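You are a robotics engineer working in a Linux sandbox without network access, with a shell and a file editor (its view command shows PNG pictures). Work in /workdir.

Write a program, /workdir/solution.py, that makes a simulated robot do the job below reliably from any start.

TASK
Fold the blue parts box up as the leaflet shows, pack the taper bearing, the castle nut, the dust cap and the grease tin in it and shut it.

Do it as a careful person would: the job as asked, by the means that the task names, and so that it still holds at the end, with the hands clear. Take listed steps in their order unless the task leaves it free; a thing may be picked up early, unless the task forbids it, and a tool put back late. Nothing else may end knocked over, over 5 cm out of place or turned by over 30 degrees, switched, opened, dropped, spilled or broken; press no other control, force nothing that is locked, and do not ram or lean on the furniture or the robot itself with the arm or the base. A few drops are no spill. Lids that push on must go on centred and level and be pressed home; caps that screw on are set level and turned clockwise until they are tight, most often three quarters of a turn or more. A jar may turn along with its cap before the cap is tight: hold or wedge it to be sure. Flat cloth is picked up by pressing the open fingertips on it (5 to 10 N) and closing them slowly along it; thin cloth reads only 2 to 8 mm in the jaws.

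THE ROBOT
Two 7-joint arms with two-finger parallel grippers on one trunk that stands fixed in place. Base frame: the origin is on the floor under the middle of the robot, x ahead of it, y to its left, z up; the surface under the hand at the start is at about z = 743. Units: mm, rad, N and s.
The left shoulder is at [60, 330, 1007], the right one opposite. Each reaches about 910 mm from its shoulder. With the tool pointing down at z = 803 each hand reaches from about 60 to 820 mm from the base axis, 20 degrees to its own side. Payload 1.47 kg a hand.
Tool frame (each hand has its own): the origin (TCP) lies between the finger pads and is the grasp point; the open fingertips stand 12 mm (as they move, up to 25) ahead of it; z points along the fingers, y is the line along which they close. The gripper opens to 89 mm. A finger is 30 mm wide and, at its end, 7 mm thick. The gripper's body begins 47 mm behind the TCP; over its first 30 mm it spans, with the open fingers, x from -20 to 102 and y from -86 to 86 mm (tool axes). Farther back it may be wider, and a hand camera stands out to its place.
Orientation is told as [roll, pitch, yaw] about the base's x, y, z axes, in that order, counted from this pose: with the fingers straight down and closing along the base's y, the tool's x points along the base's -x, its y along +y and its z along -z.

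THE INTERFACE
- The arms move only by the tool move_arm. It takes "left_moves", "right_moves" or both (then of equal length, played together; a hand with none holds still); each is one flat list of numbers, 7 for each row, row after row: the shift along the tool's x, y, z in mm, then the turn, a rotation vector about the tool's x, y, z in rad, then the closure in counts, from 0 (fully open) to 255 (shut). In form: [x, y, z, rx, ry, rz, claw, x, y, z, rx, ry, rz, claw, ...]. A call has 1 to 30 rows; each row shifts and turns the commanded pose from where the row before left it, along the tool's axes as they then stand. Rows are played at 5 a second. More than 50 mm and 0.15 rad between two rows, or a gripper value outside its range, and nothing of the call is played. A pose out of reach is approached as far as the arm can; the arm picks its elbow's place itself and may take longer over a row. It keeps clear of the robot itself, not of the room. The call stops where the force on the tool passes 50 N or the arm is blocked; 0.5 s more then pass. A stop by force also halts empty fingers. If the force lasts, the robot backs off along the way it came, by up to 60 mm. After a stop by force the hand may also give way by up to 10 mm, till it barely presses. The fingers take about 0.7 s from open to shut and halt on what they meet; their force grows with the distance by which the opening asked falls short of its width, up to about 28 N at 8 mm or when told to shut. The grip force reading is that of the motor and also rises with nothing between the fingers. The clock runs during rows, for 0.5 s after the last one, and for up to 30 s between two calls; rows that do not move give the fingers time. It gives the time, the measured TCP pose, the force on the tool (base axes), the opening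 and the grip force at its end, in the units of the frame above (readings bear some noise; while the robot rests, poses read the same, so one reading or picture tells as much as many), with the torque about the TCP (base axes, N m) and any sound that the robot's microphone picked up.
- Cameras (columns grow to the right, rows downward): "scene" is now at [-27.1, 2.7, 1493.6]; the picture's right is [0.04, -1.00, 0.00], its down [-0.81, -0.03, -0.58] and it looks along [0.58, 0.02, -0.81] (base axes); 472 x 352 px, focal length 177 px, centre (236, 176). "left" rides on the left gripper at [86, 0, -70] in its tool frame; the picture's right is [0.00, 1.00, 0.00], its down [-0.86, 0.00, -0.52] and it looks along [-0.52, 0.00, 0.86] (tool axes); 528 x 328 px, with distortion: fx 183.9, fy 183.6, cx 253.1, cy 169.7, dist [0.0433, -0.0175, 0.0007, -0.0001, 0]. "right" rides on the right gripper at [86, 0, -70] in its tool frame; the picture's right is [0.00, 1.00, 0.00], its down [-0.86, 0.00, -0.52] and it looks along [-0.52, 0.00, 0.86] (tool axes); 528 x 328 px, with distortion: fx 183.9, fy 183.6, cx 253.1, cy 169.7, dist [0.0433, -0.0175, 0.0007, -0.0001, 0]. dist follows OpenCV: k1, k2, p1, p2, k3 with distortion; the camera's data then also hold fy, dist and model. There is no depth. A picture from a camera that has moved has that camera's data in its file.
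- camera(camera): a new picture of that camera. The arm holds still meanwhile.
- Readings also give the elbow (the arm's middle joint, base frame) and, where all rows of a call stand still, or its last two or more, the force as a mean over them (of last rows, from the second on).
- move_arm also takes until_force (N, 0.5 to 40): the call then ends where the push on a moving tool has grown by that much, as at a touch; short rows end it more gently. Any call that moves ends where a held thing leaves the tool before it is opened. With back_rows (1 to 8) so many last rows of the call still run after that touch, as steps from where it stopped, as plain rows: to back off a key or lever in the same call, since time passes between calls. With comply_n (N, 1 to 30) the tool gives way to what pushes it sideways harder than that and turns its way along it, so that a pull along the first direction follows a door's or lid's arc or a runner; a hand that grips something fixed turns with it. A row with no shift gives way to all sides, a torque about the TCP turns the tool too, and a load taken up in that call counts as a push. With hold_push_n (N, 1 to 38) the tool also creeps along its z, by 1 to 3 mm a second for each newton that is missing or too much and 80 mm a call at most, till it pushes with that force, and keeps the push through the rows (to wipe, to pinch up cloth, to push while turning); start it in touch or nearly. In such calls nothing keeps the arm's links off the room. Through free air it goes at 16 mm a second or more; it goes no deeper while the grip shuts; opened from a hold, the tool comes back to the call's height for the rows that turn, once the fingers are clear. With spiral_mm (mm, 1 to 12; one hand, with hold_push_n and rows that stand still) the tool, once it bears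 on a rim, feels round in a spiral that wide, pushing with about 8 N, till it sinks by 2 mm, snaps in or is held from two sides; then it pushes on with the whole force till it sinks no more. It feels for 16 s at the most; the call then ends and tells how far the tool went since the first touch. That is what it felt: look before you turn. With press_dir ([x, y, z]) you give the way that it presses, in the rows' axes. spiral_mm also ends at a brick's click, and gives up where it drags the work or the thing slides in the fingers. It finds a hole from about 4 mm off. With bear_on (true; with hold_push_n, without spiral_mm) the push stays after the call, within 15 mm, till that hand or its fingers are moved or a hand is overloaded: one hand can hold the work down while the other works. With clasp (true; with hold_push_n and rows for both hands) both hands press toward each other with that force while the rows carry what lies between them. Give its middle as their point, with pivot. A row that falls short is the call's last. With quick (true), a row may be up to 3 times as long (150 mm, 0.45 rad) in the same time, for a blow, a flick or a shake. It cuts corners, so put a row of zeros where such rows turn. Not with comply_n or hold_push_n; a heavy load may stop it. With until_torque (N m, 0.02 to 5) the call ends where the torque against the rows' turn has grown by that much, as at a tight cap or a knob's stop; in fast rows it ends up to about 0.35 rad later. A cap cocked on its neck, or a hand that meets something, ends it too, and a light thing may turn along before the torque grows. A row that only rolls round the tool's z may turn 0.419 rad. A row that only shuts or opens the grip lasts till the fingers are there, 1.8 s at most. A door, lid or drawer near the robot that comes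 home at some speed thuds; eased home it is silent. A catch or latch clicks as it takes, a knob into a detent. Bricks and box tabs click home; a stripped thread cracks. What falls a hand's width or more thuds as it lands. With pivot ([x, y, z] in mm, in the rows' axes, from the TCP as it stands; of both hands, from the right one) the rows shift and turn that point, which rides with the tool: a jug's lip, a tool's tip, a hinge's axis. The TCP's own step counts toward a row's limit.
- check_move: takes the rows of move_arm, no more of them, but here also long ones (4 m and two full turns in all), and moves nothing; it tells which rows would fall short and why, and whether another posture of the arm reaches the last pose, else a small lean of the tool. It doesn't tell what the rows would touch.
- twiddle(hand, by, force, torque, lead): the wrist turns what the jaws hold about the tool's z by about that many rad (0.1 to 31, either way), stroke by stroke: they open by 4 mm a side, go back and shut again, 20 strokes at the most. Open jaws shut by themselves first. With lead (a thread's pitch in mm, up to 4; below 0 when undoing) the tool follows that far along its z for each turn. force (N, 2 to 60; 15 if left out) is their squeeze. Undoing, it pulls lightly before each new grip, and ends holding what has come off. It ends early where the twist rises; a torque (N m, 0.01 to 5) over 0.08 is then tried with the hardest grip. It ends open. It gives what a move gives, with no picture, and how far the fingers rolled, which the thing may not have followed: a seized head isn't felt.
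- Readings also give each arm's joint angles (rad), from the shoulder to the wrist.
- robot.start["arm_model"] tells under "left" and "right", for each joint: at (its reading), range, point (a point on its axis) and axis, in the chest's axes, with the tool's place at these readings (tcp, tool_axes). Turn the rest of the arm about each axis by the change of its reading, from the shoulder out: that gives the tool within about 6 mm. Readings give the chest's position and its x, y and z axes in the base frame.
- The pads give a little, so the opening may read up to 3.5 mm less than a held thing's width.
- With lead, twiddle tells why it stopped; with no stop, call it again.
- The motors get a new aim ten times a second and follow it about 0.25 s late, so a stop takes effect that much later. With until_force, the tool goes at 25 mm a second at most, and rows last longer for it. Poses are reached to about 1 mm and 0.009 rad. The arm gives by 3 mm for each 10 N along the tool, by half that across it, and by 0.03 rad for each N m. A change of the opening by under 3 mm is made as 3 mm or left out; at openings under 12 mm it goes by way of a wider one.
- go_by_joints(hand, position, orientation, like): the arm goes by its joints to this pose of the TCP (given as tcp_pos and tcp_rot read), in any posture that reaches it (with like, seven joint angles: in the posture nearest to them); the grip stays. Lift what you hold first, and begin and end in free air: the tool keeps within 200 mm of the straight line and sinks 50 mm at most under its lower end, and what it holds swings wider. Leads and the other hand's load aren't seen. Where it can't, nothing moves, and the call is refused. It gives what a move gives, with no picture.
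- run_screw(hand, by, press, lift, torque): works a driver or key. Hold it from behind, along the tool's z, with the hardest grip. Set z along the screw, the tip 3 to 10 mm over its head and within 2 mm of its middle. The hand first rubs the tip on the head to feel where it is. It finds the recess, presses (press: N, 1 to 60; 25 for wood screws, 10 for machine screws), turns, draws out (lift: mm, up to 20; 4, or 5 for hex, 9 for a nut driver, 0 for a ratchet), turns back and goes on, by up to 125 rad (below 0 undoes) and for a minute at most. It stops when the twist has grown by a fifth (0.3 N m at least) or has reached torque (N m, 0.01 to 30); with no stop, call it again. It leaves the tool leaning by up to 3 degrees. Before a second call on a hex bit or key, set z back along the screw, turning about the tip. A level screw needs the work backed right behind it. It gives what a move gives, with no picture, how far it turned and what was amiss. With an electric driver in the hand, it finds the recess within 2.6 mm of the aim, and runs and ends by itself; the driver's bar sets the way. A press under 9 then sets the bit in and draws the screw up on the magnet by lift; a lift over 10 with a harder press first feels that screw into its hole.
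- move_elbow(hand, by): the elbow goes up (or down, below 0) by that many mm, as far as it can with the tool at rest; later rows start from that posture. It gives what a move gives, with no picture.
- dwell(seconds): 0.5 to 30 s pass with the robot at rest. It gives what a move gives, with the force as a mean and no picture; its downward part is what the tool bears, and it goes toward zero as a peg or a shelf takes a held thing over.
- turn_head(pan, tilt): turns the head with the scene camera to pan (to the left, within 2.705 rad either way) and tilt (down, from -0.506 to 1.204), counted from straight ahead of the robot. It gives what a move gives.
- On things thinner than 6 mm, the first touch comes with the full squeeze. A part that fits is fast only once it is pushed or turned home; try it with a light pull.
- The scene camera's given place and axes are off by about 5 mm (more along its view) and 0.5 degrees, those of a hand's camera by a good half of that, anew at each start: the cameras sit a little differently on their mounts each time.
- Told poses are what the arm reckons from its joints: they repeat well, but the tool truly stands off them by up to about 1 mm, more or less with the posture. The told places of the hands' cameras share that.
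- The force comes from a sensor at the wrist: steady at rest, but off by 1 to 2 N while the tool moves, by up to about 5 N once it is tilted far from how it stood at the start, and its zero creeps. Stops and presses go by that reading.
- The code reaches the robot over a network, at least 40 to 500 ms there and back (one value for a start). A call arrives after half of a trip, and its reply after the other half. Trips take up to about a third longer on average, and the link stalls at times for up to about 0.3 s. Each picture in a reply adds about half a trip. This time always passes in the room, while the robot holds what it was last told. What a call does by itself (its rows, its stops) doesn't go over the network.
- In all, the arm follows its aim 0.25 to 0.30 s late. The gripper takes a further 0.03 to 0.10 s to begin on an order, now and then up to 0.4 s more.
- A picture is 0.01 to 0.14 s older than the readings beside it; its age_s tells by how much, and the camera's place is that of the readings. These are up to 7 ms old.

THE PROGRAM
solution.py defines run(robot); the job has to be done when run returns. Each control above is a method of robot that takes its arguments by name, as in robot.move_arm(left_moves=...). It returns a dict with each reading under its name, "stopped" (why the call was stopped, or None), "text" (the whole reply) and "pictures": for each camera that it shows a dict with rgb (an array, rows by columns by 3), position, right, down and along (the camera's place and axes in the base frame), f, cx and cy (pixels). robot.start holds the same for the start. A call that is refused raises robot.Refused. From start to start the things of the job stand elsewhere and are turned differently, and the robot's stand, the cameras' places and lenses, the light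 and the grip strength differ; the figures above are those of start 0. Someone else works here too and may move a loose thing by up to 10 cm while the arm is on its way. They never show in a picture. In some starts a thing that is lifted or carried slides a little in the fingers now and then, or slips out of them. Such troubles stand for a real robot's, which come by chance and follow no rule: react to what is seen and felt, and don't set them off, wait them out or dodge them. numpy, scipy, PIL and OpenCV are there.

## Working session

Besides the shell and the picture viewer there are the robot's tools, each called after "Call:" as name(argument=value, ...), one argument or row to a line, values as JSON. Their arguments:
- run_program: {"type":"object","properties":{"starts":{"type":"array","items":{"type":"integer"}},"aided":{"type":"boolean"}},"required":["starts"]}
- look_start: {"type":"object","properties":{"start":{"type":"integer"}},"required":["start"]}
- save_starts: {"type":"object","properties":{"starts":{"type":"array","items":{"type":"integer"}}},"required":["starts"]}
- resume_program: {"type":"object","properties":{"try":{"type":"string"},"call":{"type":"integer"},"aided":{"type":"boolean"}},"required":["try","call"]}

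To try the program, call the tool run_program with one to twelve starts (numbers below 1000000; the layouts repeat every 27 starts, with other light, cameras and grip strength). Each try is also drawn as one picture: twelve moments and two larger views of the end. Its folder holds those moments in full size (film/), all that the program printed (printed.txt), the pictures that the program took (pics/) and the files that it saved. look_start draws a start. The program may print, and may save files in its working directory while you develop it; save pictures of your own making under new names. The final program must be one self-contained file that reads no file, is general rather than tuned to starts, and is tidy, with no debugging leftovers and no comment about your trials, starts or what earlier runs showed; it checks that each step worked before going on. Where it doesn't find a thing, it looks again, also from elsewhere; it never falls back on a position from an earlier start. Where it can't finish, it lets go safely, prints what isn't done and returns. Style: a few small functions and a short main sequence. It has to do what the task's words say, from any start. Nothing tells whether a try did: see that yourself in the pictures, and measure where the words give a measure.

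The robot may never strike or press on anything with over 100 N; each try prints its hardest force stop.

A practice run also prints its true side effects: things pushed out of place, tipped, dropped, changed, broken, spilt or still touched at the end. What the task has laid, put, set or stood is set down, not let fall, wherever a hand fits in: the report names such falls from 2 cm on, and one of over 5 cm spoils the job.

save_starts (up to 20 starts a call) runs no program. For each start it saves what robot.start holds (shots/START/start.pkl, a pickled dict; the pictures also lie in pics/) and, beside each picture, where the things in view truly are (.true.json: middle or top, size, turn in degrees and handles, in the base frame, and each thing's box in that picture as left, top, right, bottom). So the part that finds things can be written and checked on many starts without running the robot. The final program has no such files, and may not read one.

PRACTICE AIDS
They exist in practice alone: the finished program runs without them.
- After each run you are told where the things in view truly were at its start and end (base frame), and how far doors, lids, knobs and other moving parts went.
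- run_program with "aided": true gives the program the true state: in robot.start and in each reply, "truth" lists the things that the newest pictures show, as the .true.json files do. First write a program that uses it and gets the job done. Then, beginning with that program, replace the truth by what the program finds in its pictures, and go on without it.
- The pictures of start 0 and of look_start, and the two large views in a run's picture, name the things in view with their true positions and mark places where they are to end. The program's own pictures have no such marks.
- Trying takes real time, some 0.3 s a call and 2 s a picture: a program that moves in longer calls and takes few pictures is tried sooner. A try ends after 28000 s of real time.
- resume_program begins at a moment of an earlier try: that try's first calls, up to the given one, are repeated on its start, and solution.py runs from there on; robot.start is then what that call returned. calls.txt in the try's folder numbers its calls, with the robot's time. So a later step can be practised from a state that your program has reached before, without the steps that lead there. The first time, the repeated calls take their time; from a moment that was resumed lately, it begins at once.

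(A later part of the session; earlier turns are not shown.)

View /workdir/dev/all_scene.png

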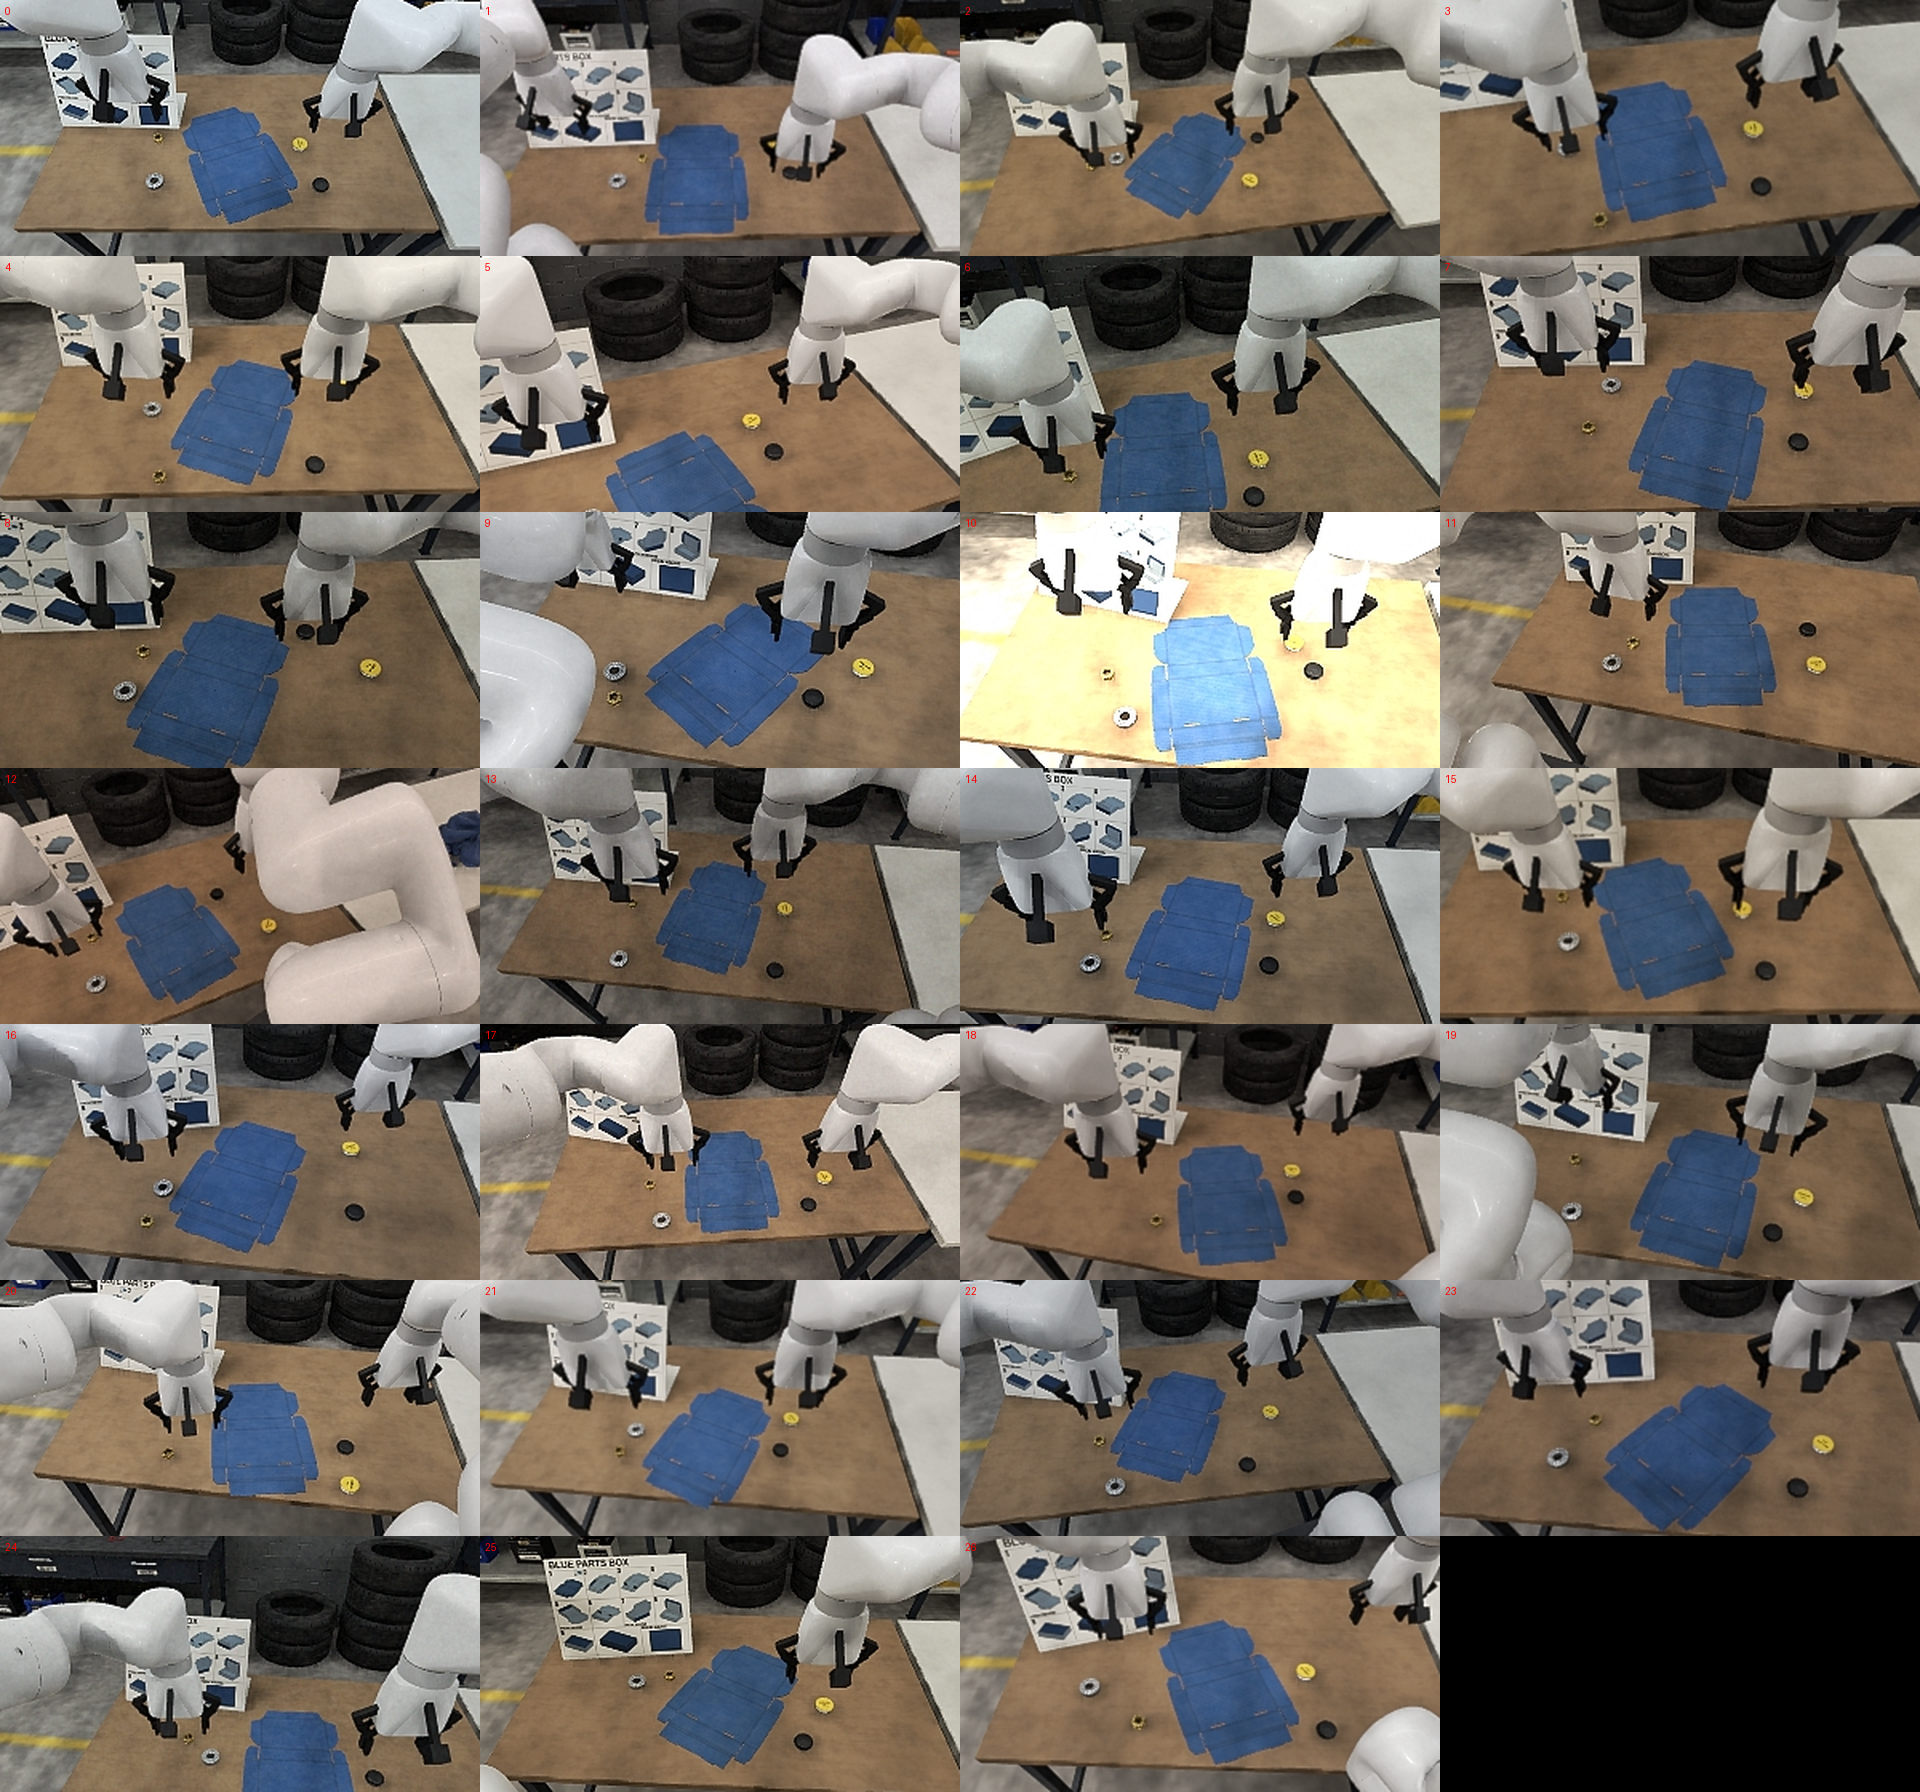

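```bash
cd /workdir && cat > dev/base0.py <<'EOF'
import numpy as np, pickle, json
from scipy.spatial.transform import Rotation as Rot
R0=np.diag([-1.,1,-1])
def rpy(r,p,y): return Rot.from_euler('xyz',[r,p,y]).as_matrix()@R0
class Bot:
    def __init__(s,robot):
        s.r=robot; s.last=robot.start; s.cmd={}; s.claw={}
        for h in('left','right'):
            s.cmd[h]=s.pose(h); s.claw[h]=max(0,min(255,round(255*(1-s.last[h+'_opening']/88.9))))
    def pose(s,h): return np.array(s.last[h+'_tcp_pos'],float), rpy(*s.last[h+'_tcp_rot'])
    def go(s,h,p,R,claw=None,step=45,**kw):
        p0,Ra=s.cmd[h]; p=np.array(p,float)
        if claw is not None: s.claw[h]=claw
        rv=Rot.from_matrix(Ra.T@R).as_rotvec()
        n=max(1,int(np.ceil(max(np.linalg.norm(p-p0)/step,np.linalg.norm(rv)/0.14))))
        rows=[]
        for i in range(n):
            Ri=Ra@Rot.from_rotvec(rv*i/n).as_matrix()
            rows.append(list(Ri.T@(p-p0)/n)+list(rv/n)+[s.claw[h]])
        for i in range(0,n,30):
            s.last=s.r.move_arm(**{h+'_moves':[float(x) for r in rows[i:i+30] for x in r]},**kw)
        s.cmd[h]=(p,R)
        if s.last['stopped']: s.cmd[h]=s.pose(h)
        return s.last
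EOF
cat dev/base0.py > solution.py; cat >> solution.py <<'EOF'
def run(robot):
    b=Bot(robot)
    print(robot.start['truth'] if 'truth' in robot.start else None)
    r=b.go('left',[520,400,1030],rpy(0,-0.6,0))
    print(r['text']); print([k for k in r]); print(r['pictures'].keys())
    r=robot.camera(camera='left'); print(r['text']); print([k for k in r])
    for t in r['truth']: print(t)
    pics=[]
    for y in (530,400,270):
      for (x,z) in ((690,930),(655,850)):
        b.go('left',[x-40,y,z+30],rpy(0,-0.6,0))
        pics.append(robot.camera(camera='left')['pictures']['left'])
    b.go('left',[450,350,1030],rpy(0,0,0))
    for x,y in((400,-20),(530,25),(690,95)):
        b.go('right',[x+30,y,900],rpy(0,0.5,0.4))
        r=robot.camera(camera='right'); pics.append(r['pictures']['right'])
        print(r['text'])
    for t in r['truth']: print(t)
    pickle.dump(pics,open('p0.pkl','wb'))
EOF
```

```text
(no output)
```

Call:
run_program(
  starts=[0],
  aided=true,
)

```text
start 0: the program ran to its end; ended at 24 s after 21 calls; force stops 0; side effects: none; picture: runs/003_start0/film.png
truly, at the start (base frame, mm): blue parts box middle [503.0, 15.0, 745.0], turned -67.0 degrees; taper bearing middle [446.0, 280.0, 751.0], turned 170.0 degrees; blue parts box inside top [505.0, 16.0, 746.0], turned -67.0 degrees; castle nut middle [623.0, 305.0, 752.0], turned -115.0 degrees; dust cap middle [452.0, -230.0, 753.0], turned -72.0 degrees; grease tin middle [609.0, -179.0, 752.0], turned 7.0 degrees; blue parts box right front ear middle [467.0, -140.0, 745.0], turned to -0.0 degrees (shut 90.0, open 0.0); blue parts box right side middle [554.0, -103.0, 745.0], turned to 0.0 degrees (shut 90.0, open 0.0); blue parts box wall top middle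 [395.0, -32.0, 745.0], turned to -0.0 degrees (shut 90.0, open 0.0); blue parts box inner wall middle [372.0, -41.0, 745.0], turned to 0.0 degrees (shut 90.0, open 0.0); blue parts box front wall middle [418.0, -22.0, 745.0], turned to -0.0 degrees (shut 90.0, open 0.0); blue parts box right back ear middle [639.0, -66.0, 745.0], turned to 0.0 degrees (shut 90.0, open 0.0); blue parts box left side middle [453.0, 133.0, 745.0], turned to 0.0 degrees (shut 90.0, open 0.0); blue parts box left front ear middle [365.0, 95.0, 745.0], turned to -0.0 degrees (shut 90.0, open 0.0); blue parts box left back ear middle [538.0, 169.0, 745.0], turned to 0.0 degrees (shut 90.0, open 0.0); blue parts box back wall middle [589.0, 52.0, 745.0], turned to -0.0 degrees (shut 90.0, open 0.0)
truly, at the end (base frame, mm): blue parts box middle [503.0, 15.0, 745.0], turned -67.0 degrees; taper bearing middle [446.0, 280.0, 751.0], turned 170.0 degrees; blue parts box inside top [505.0, 16.0, 746.0], turned -67.0 degrees; castle nut middle [623.0, 305.0, 752.0], turned -115.0 degrees; dust cap middle [452.0, -230.0, 753.0], turned -72.0 degrees; grease tin middle [609.0, -179.0, 752.0], turned 7.0 degrees; blue parts box front wall middle [418.0, -22.0, 745.0], turned to -0.0 degrees (shut 90.0, open 0.0); blue parts box wall top middle [395.0, -32.0, 745.0], turned to -0.0 degrees (shut 90.0, open 0.0); blue parts box inner wall middle [372.0, -41.0, 745.0], turned to 0.0 degrees (shut 90.0, open 0.0); blue parts box right side middle [554.0, -103.0, 745.0], turned to 0.0 degrees (shut 90.0, open 0.0); blue parts box back wall middle [589.0, 52.0, 745.0], turned to -0.0 degrees (shut 90.0, open 0.0); blue parts box right front ear middle [467.0, -140.0, 745.0], turned to -0.0 degrees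 (shut 90.0, open 0.0); blue parts box left side middle [453.0, 133.0, 745.0], turned to 0.0 degrees (shut 90.0, open 0.0); blue parts box left front ear middle [365.0, 95.0, 745.0], turned to -0.0 degrees (shut 90.0, open 0.0); blue parts box right back ear middle [639.0, -66.0, 745.0], turned to 0.0 degrees (shut 90.0, open 0.0); blue parts box left back ear middle [538.0, 169.0, 745.0], turned to 0.0 degrees (shut 90.0, open 0.0)
truly, parts that move: blue parts box right front ear turns from 90 (shut) to 0 (open) degrees: -0 at the start, -0 to -0 on the way, -0 at the end; blue parts box right side turns from 90 (shut) to 0 (open) degrees: 0 at the start, 0 to 0 on the way, 0 at the end; blue parts box wall top turns from 90 (shut) to 0 (open) degrees: -0 at the start, -0 to -0 on the way, -0 at the end; blue parts box inner wall turns from 90 (shut) to 0 (open) degrees: 0 at the start, 0 to 0 on the way, 0 at the end; blue parts box front wall turns from 90 (shut) to 0 (open) degrees: -0 at the start, -0 to -0 on the way, -0 at the end; blue parts box right back ear turns from 90 (shut) to 0 (open) degrees: 0 at the start, 0 to 0 on the way, 0 at the end; blue parts box left side turns from 90 (shut) to 0 (open) degrees: 0 at the start, 0 to 0 on the way, 0 at the end; blue parts box left front ear turns from 90 (shut) to 0 (open) degrees: -0 at the start, -0 to -0 on the way, -0 at the end
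6.0, 106.0], 'yaw': -67.0}
{'name': 'castle nut', 'centre': [623.0, 305.0, 752.0], 'size': [33.0, 35.0, 18.0], 'yaw': -115.0, 'tilt': 0, 'foot_top_z': [743.0, 761.0]}
{'name': 'dust cap', 'centre': [452.0, -230.0, 753.0], 'size': [51.0, 51.0, 18.0], 'yaw': -72.0, 'tilt': 0, 'foot_top_z': [743.0, 762.0]}
{'name': 'grease tin', 'centre': [609.0, -179.0, 752.0], 'size': [50.0, 50.0, 18.0], 'yaw': 7.0, 'tilt': 0, 'foot_top_z': [743.0, 761.0]}
{'name': 'blue parts box front wall', 'centre': [418.0, -22.0, 745.0], 'moves': 'turns', 'axis': [-0.4, 0.92, 0.0], 'pivot': [438.0, -13.0, 745.0], 'now': -0.0, 'shut_open': [90.0, 0.0]}
{'name': 'blue parts box wall top', 'centre': [395.0, -32.0, 745.0], 'moves': 'turns', 'axis': [-0.4, 0.92, 0.0], 'pivot': [398.0, -30.0, 745.0], 'now': -0.0, 'shut_open': [90.0, 0.0]}
{'name': 'blue parts box inner wall', 'centre': [372.0, -41.0, 745.0], 'handles': [[360.0, -47.0, 745.0]], 'moves': 'turns', 'axis': [-0.4, 0.92, 0.0], 'pivot': [392.0, -33.0, 745.0], 'now': 0.0, 'shut_open': [90.0, 0.0]}
{'name': 'blue parts box right side', 'centre': [554.0, -103.0, 745.0], 'moves': 'turns', 'axis': [-0.92, -0.4, 0.0], 'pivot': [546.0, -83.0, 745.0], 'now': 0.0, 'shut_open': [90.0, 0.0]}
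{'name': 'blue parts box back wall', 'centre': [589.0, 52.0, 745.0], 'moves': 'turns', 'axis': [0.4, -0.92, 0.0], 'pivot': [569.0, 43.0, 745.0], 'now': -0.0, 'shut_open': [90.0, 0.0]}
{'name': 'blue parts box right front ear', 'centre': [467.0, -140.0, 745.0], 'handles': [[446.0, -145.0, 745.0]], 'moves': 'turns', 'axis': [-0.4, 0.92, 0.0], 'pivot': [492.0, -130.0, 745.0], 'now': -0.0, 'shut_open': [90.0, 0.0]}
{'name': 'blue parts box left side', 'centre': [453.0, 133.0, 745.0], 'moves': 'turns', 'axis': [0.92, 0.4, 0.0], 'pivot': [461.0, 113.0, 745.0], 'now': 0.0, 'shut_open': [90.0, 0.0]}
{'name': 'blue parts box left front ear', 'centre': [365.0, 95.0, 745.0], 'handles': [[349.0, 78.0, 745.0]], 'moves': 'turns', 'axis': [-0.4, 0.92, 0.0], 'pivot': [390.0, 106.0, 745.0], 'now': -0.0, 'shut_open': [90.0, 0.0]}
{'name': 'blue parts box right back ear', 'centre': [639.0, -66.0, 745.0], 'handles': [[654.0, -55.0, 745.0]], 'moves': 'turns', 'axis': [0.4, -0.92, 0.0], 'pivot': [617.0, -76.0, 745.0], 'now': 0.0, 'shut_open': [90.0, 0.0]}
{'name': 'blue parts box left back ear', 'centre': [538.0, 169.0, 745.0], 'handles': [[558.0, 168.0, 745.0]], 'moves': 'turns', 'axis': [0.4, -0.92, 0.0], 'pivot': [515.0, 160.0, 745.0], 'now': 0.0, 'shut_open': [90.0, 0.0]}
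```

```bash
cd /workdir && ls -R runs/003_start0 | head -100; cat runs/003_start0/calls.txt | cut -c1-250; grep -v "^{'name" runs/003_start0/printed.txt | cut -c1-300 | head -60
```

```text
runs/003_start0:
calls.txt
film
film.png
p0.pkl
pics
printed.txt
solution.py

runs/003_start0/film:
00_0s.png
01_0s.png
02_6s.png
03_6s.png
04_11s.png
05_11s.png
06_18s.png
07_18s.png
08_23s.png
09_23s.png
10_24s.png
11_24s.png

runs/003_start0/pics:
000_left.json
000_left.png
000_right.json
000_right.png
000_scene.json
000_scene.png
002_left.json
002_left.png
004_left.json
004_left.png
007_left.json
007_left.png
009_left.json
009_left.png
011_left.json
011_left.png
014_left.json
014_left.png
016_left.json
016_left.png
020_right.json
020_right.png
022_right.json
022_right.png
025_right.json
025_right.png
1 1.7 s move_arm
2 2.1 s camera
3 4.1 s move_arm
4 4.5 s camera
5 5.9 s move_arm
6 6.3 s camera
7 8.9 s move_arm
8 9.2 s camera
9 10.7 s move_arm
10 11.1 s camera
11 13.0 s move_arm
12 13.4 s camera
13 15.0 s move_arm
14 15.3 s camera
15 17.7 s move_arm
16 19.6 s move_arm
17 19.9 s camera
18 21.5 s move_arm
19 21.8 s camera
20 23.1 s move_arm
21 23.4 s camera
[{'name': 'blue parts box', 'centre': [503.0, 15.0, 745.0], 'size': [213.0, 143.0, 3.0], 'yaw': -67.0, 'tilt': 0, 'foot_top_z': [743.0, 746.0]}, {'name': 'taper bearing', 'centre': [446.0, 280.0, 751.0], 'size': [52.0, 52.0, 16.0], 'yaw': 170.0, 'tilt': 0, 'foot_top_z': [743.0, 759.0]}, {'name': 'bl
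time: 1.7
left_tcp_pos: [519.4, 398.8, 1030.0]
left_tcp_rot: [-0.003, -0.597, -0.002]
left_ft_force: [-0.5, -0.7, 0.2]
left_ft_torque: [0.07, -0.03, 0.07]
left_opening: 88.9
left_grip_force: 0.0
left_joint angles: [0.972, -0.829, -0.998, 2.433, -0.984, 0.771, -2.621]
left_elbow: [-14.9, 516.9, 1226.1]
right_tcp_pos: [461.9, -207.5, 996.3]
right_tcp_rot: [0.002, -0.002, 0.0]
right_ft_force: [0.0, -0.2, -0.3]
right_ft_torque: [0.03, -0.01, 0.0]
right_opening: 88.9
right_grip_force: 0.1
right_joint angles: [1.679, -0.583, -1.15, 2.124, -0.545, 1.318, -2.393]
right_elbow: [123.0, -467.0, 1263.1]
left joints allow a turn about the tool's z of: [0.524, -6.283]
chest position: [-0.1, 0.1, 1007.0]
chest axes: [[1.0, 0.0001, -0.0001], [-0.0001, 1.0, 0.0], [0.0001, 0.0, 1.0]]
head pan, tilt: [0.037, 0.948]
['stopped', 'text', 'time', 'left_tcp_pos', 'left_tcp_rot', 'left_ft_force', 'left_ft_torque', 'left_opening', 'left_grip_force', 'left_joint angles', 'left_elbow', 'right_tcp_pos', 'right_tcp_rot', 'right_ft_force', 'right_ft_torque', 'right_opening', 'right_grip_force', 'right_joint angles', 'righ
dict_keys([])
taken
['stopped', 'text', 'taken', 'truth', 'pictures']
taken
taken
taken
```

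View /workdir/runs/003_start0/film.png

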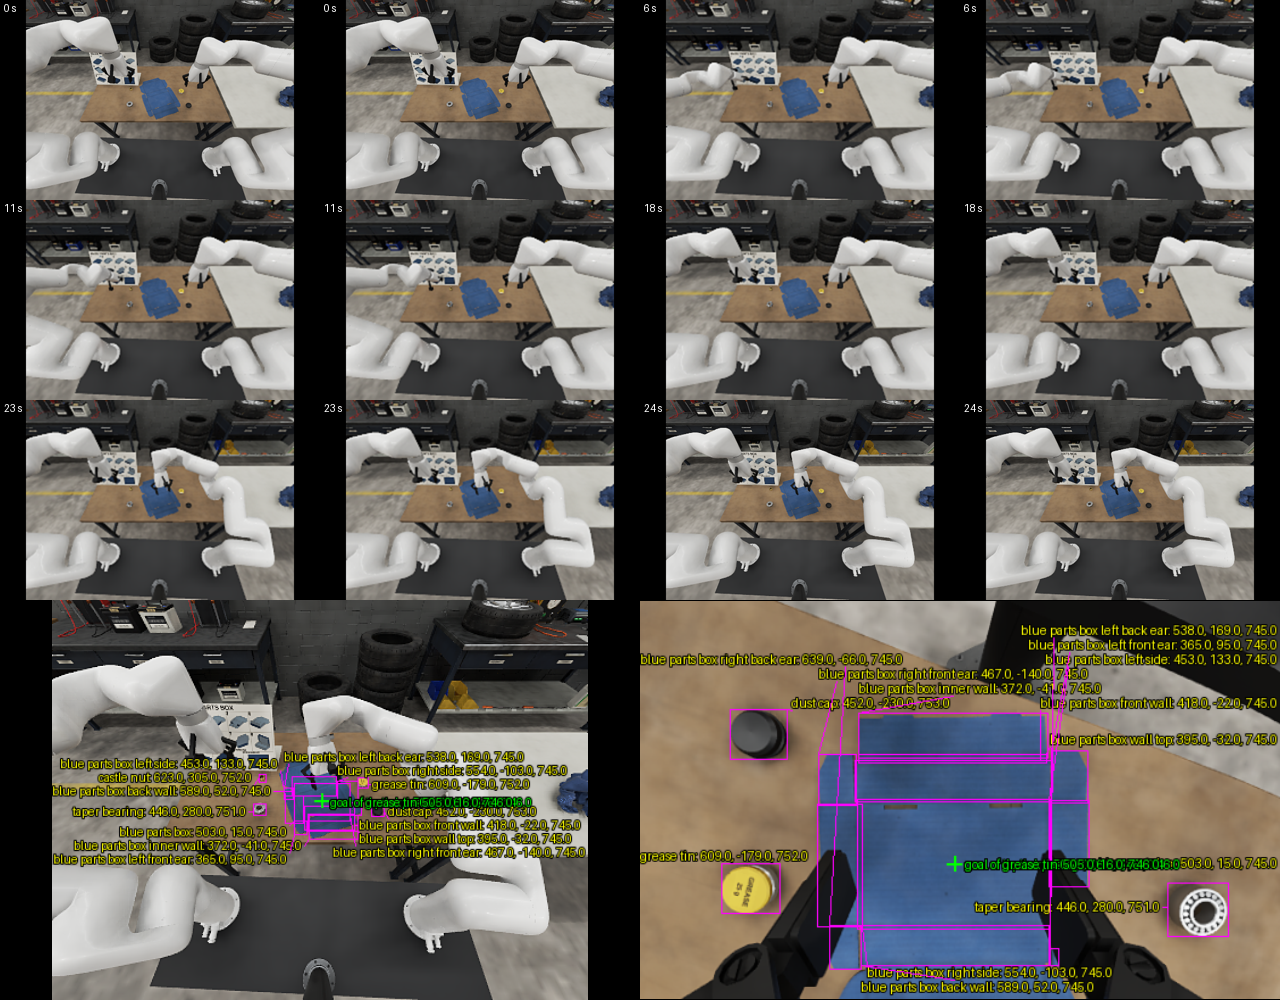

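```bash
cd /workdir && python3 -c "
from PIL import Image
import glob
fs=sorted(glob.glob('runs/003_start0/pics/*_left.png'))[1:]
print(fs)
i=Image.open(fs[0]).rotate(180); i.resize((i.width*3,i.height*3),Image.LANCZOS).save('dev/leaf0.png')
M=Image.new('RGB',(1056*2,656*3))
for k,f in enumerate(fs[1:]):
    i=Image.open(f).rotate(180).resize((1056,656),Image.LANCZOS)
    M.paste(i,((k%2)*1056,(k//2)*656))
M.save('dev/leaf1.png')
"
```

```text
['runs/003_start0/pics/002_left.png', 'runs/003_start0/pics/004_left.png', 'runs/003_start0/pics/007_left.png', 'runs/003_start0/pics/009_left.png', 'runs/003_start0/pics/011_left.png', 'runs/003_start0/pics/014_left.png', 'runs/003_start0/pics/016_left.png']
```

View /workdir/dev/leaf1.png

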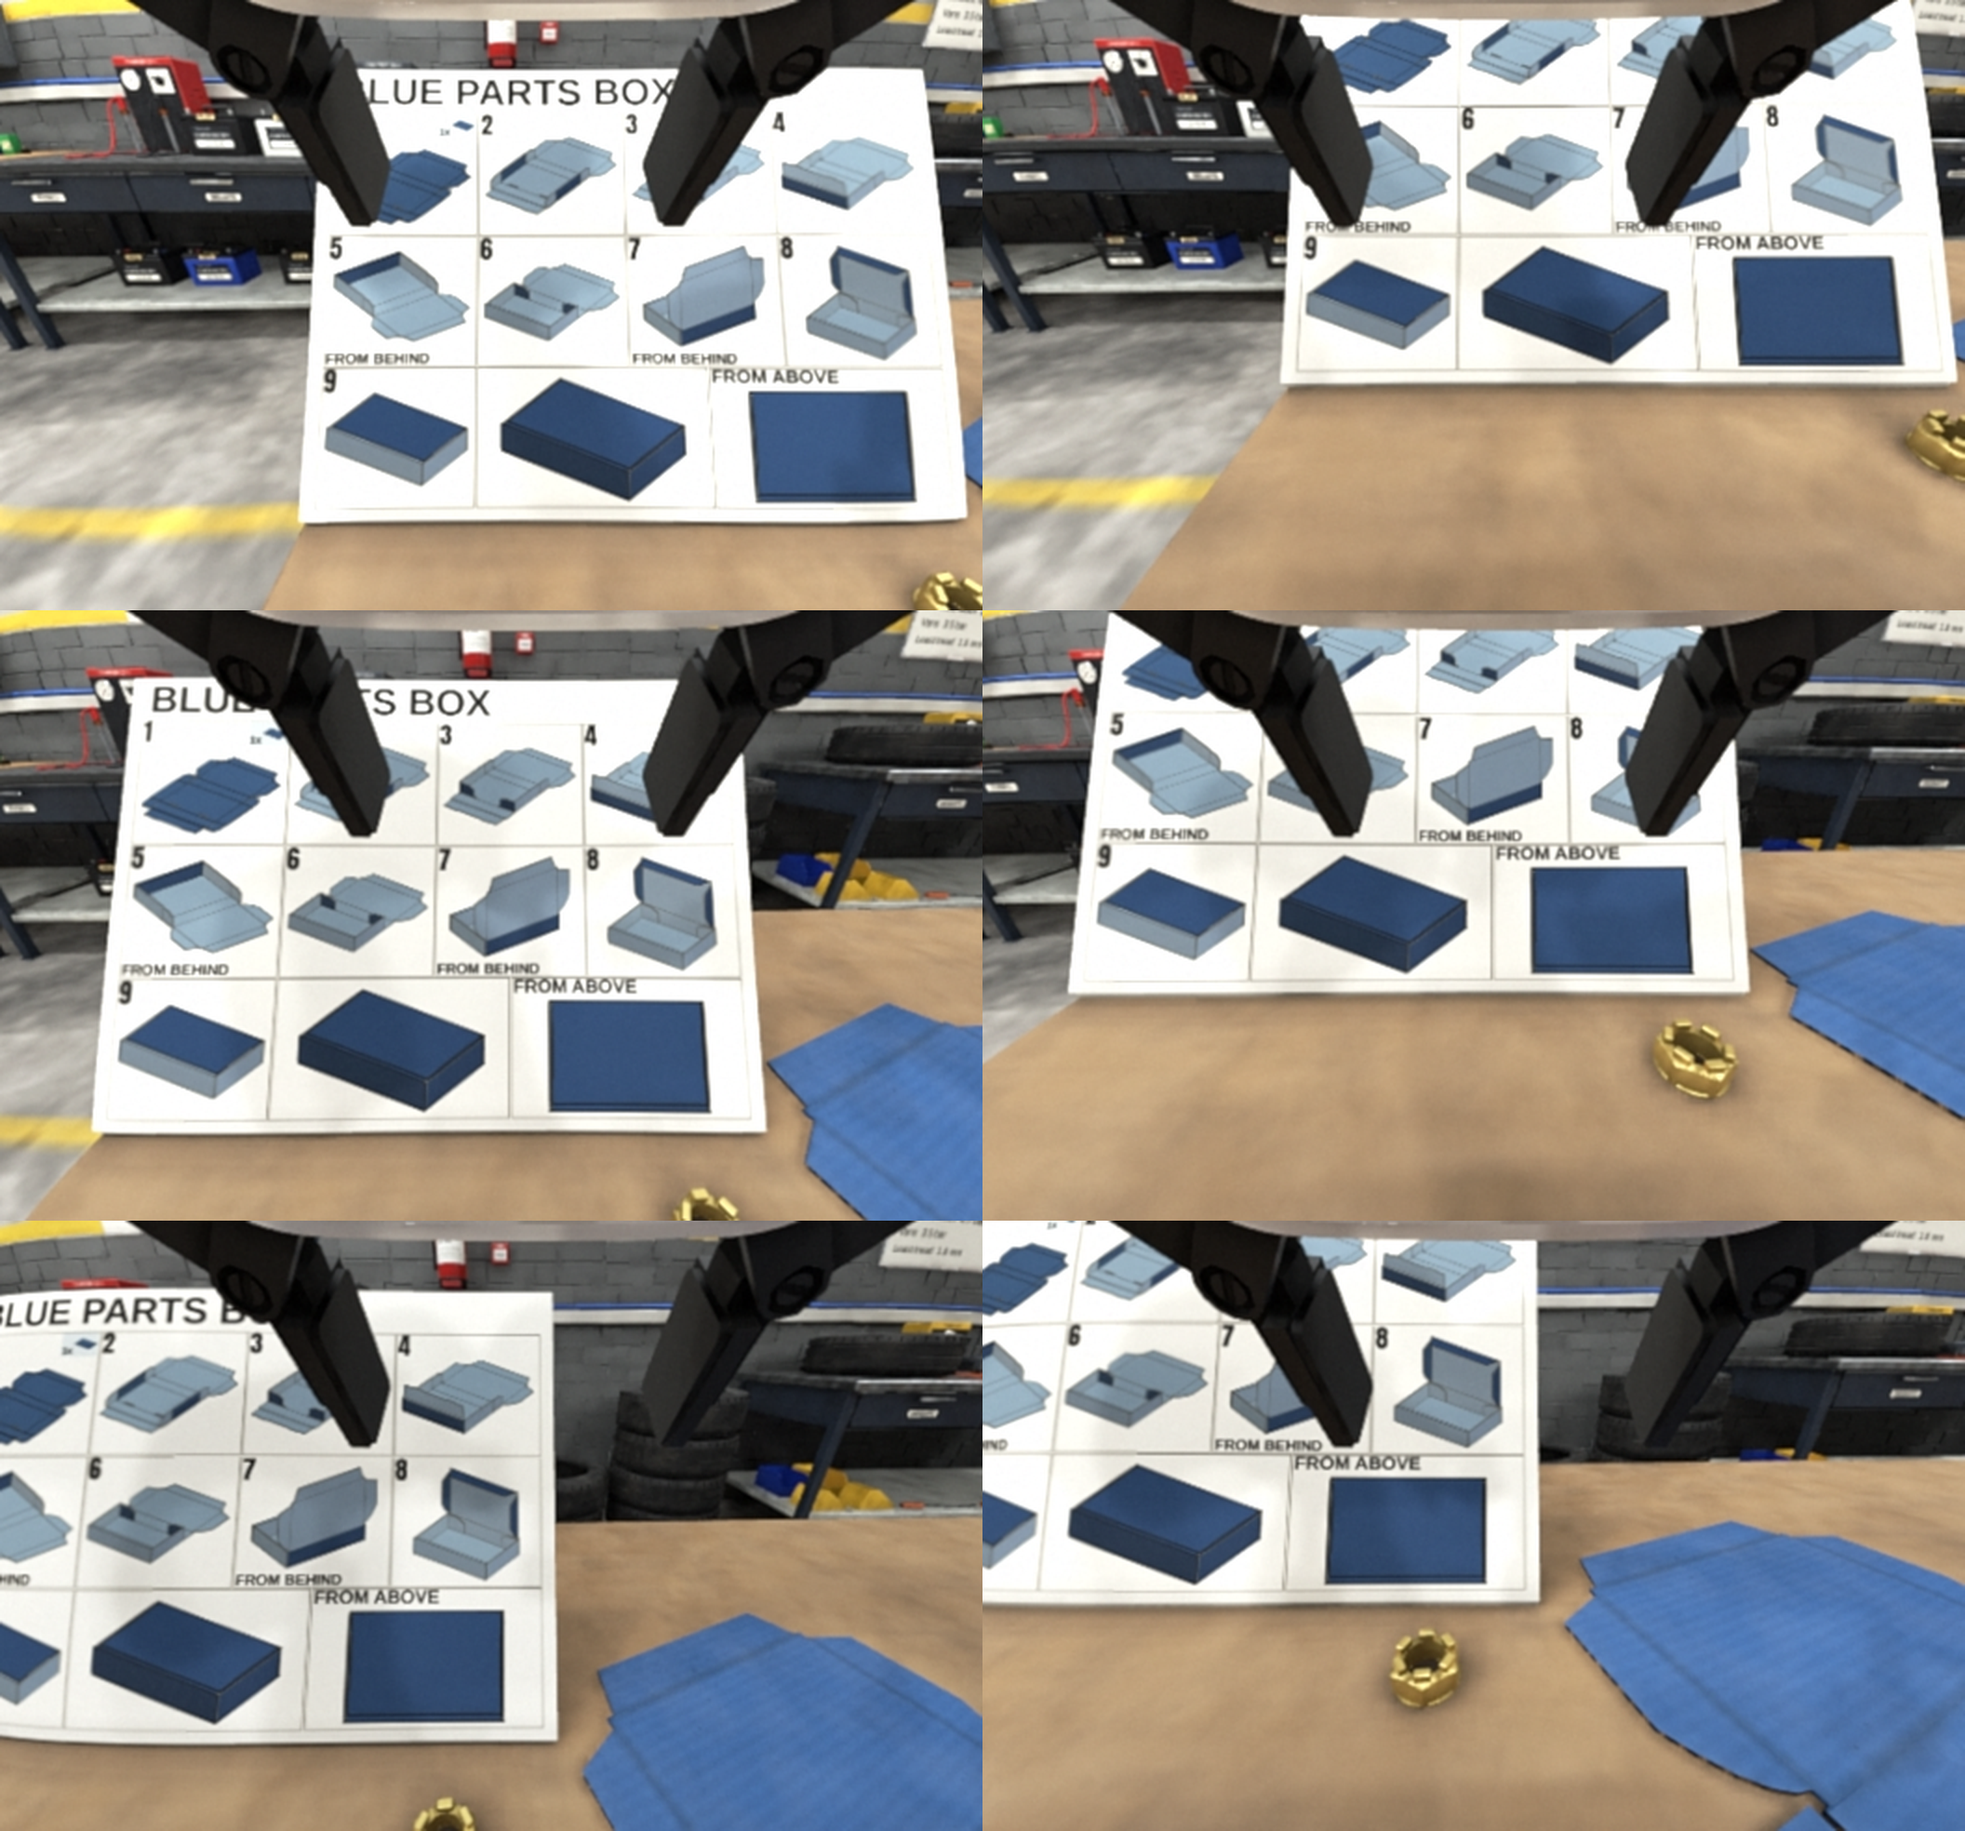

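```bash
cd /workdir && cat > dev/vis.py <<'EOF'
import numpy as np, cv2, pickle, json
def project(cam,P):
    d=np.asarray(P,float)-np.asarray(cam['position'])
    z=d@np.asarray(cam['along']); x=d@np.asarray(cam['right'])/z; y=d@np.asarray(cam['down'])/z
    if 'dist' in cam:
        k1,k2,p1,p2,k3=cam['dist']; r2=np.minimum(x*x+y*y,4); k=1+k1*r2+k2*r2**2+k3*r2**3
        x,y=x*k+2*p1*x*y+p2*(r2+2*x*x), y*k+p1*(r2+2*y*y)+2*p2*x*y
    u=cam['cx']+cam['f']*x; v=cam['cy']+cam.get('fy',cam['f'])*y
    return np.stack([np.where(z>1,u,-1e4),np.where(z>1,v,-1e4)],-1)
def ortho(cam,o,eu,ev,us,vs,off=0):
    U,V=np.meshgrid(us,vs); P=o+U[...,None]*eu+V[...,None]*ev
    q=project(cam,P).astype(np.float32)-off
    return cv2.remap(cam['rgb'],q[...,0],q[...,1],cv2.INTER_CUBIC)
def load(f):
    c=json.load(open(f.replace('.png','.json'))); c['rgb']=cv2.imread(f)[...,::-1].copy(); return c
EOF
python3 -c "
import sys; sys.path.insert(0,'dev')
from vis import *
pics=pickle.load(open('runs/003_start0/p0.pkl','rb'))[-3:]
a=np.radians(23.3); ev=np.array([np.cos(a),np.sin(a),0]); eu=np.array([np.sin(a),-np.cos(a),0])
o=np.array([503.3,15,746.])
S=4
for k,(c,v0,v1) in enumerate(zip(pics,(-190,-80,60),(20,150,310))):
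    us=np.arange(-170,170,1/S); vs=np.arange(v1,v0,-1/S)
    im=ortho(c,o,eu,ev,us,vs)
    im=np.clip((im.astype(float)-40)*1.4,0,255).astype(np.uint8)
    for u in range(-160,161,10):
        for v in range(v0,v1,10):
            cv2.circle(im,(int((u+170)*S),int((v1-v)*S)),2 if u%50==0 and v%50==0 else 1,(255,0,0) if u%50==0 and v%50==0 else (255,255,255),-1)
            if u%50==0 and v%50==0: cv2.putText(im,f'{u},{v}',(int((u+170)*S)+3,int((v1-v)*S)-3),0,0.4,(255,255,0))
    cv2.imwrite(f'dev/o{k}.png',im[...,::-1])
import json,glob
names=set()
for f in glob.glob('shots/*/pics/*.true.json'):
    for t in json.load(open(f))['things']: names.add(t['name'])
print(names)
"
```

```text
{'blue parts box right lid wing', 'blue parts box right side', 'blue parts box back wall', 'blue parts box', 'blue parts box wall top', 'blue parts box lid', 'taper bearing', 'blue parts box left side', 'dust cap', 'blue parts box left back ear', 'blue parts box inner wall', 'blue parts box right back ear', 'blue parts box right front ear', 'blue parts box left front ear', 'grease tin', 'blue parts box front wall', 'blue parts box inside', 'castle nut', 'blue parts box left lid wing', 'leaflet'}
```

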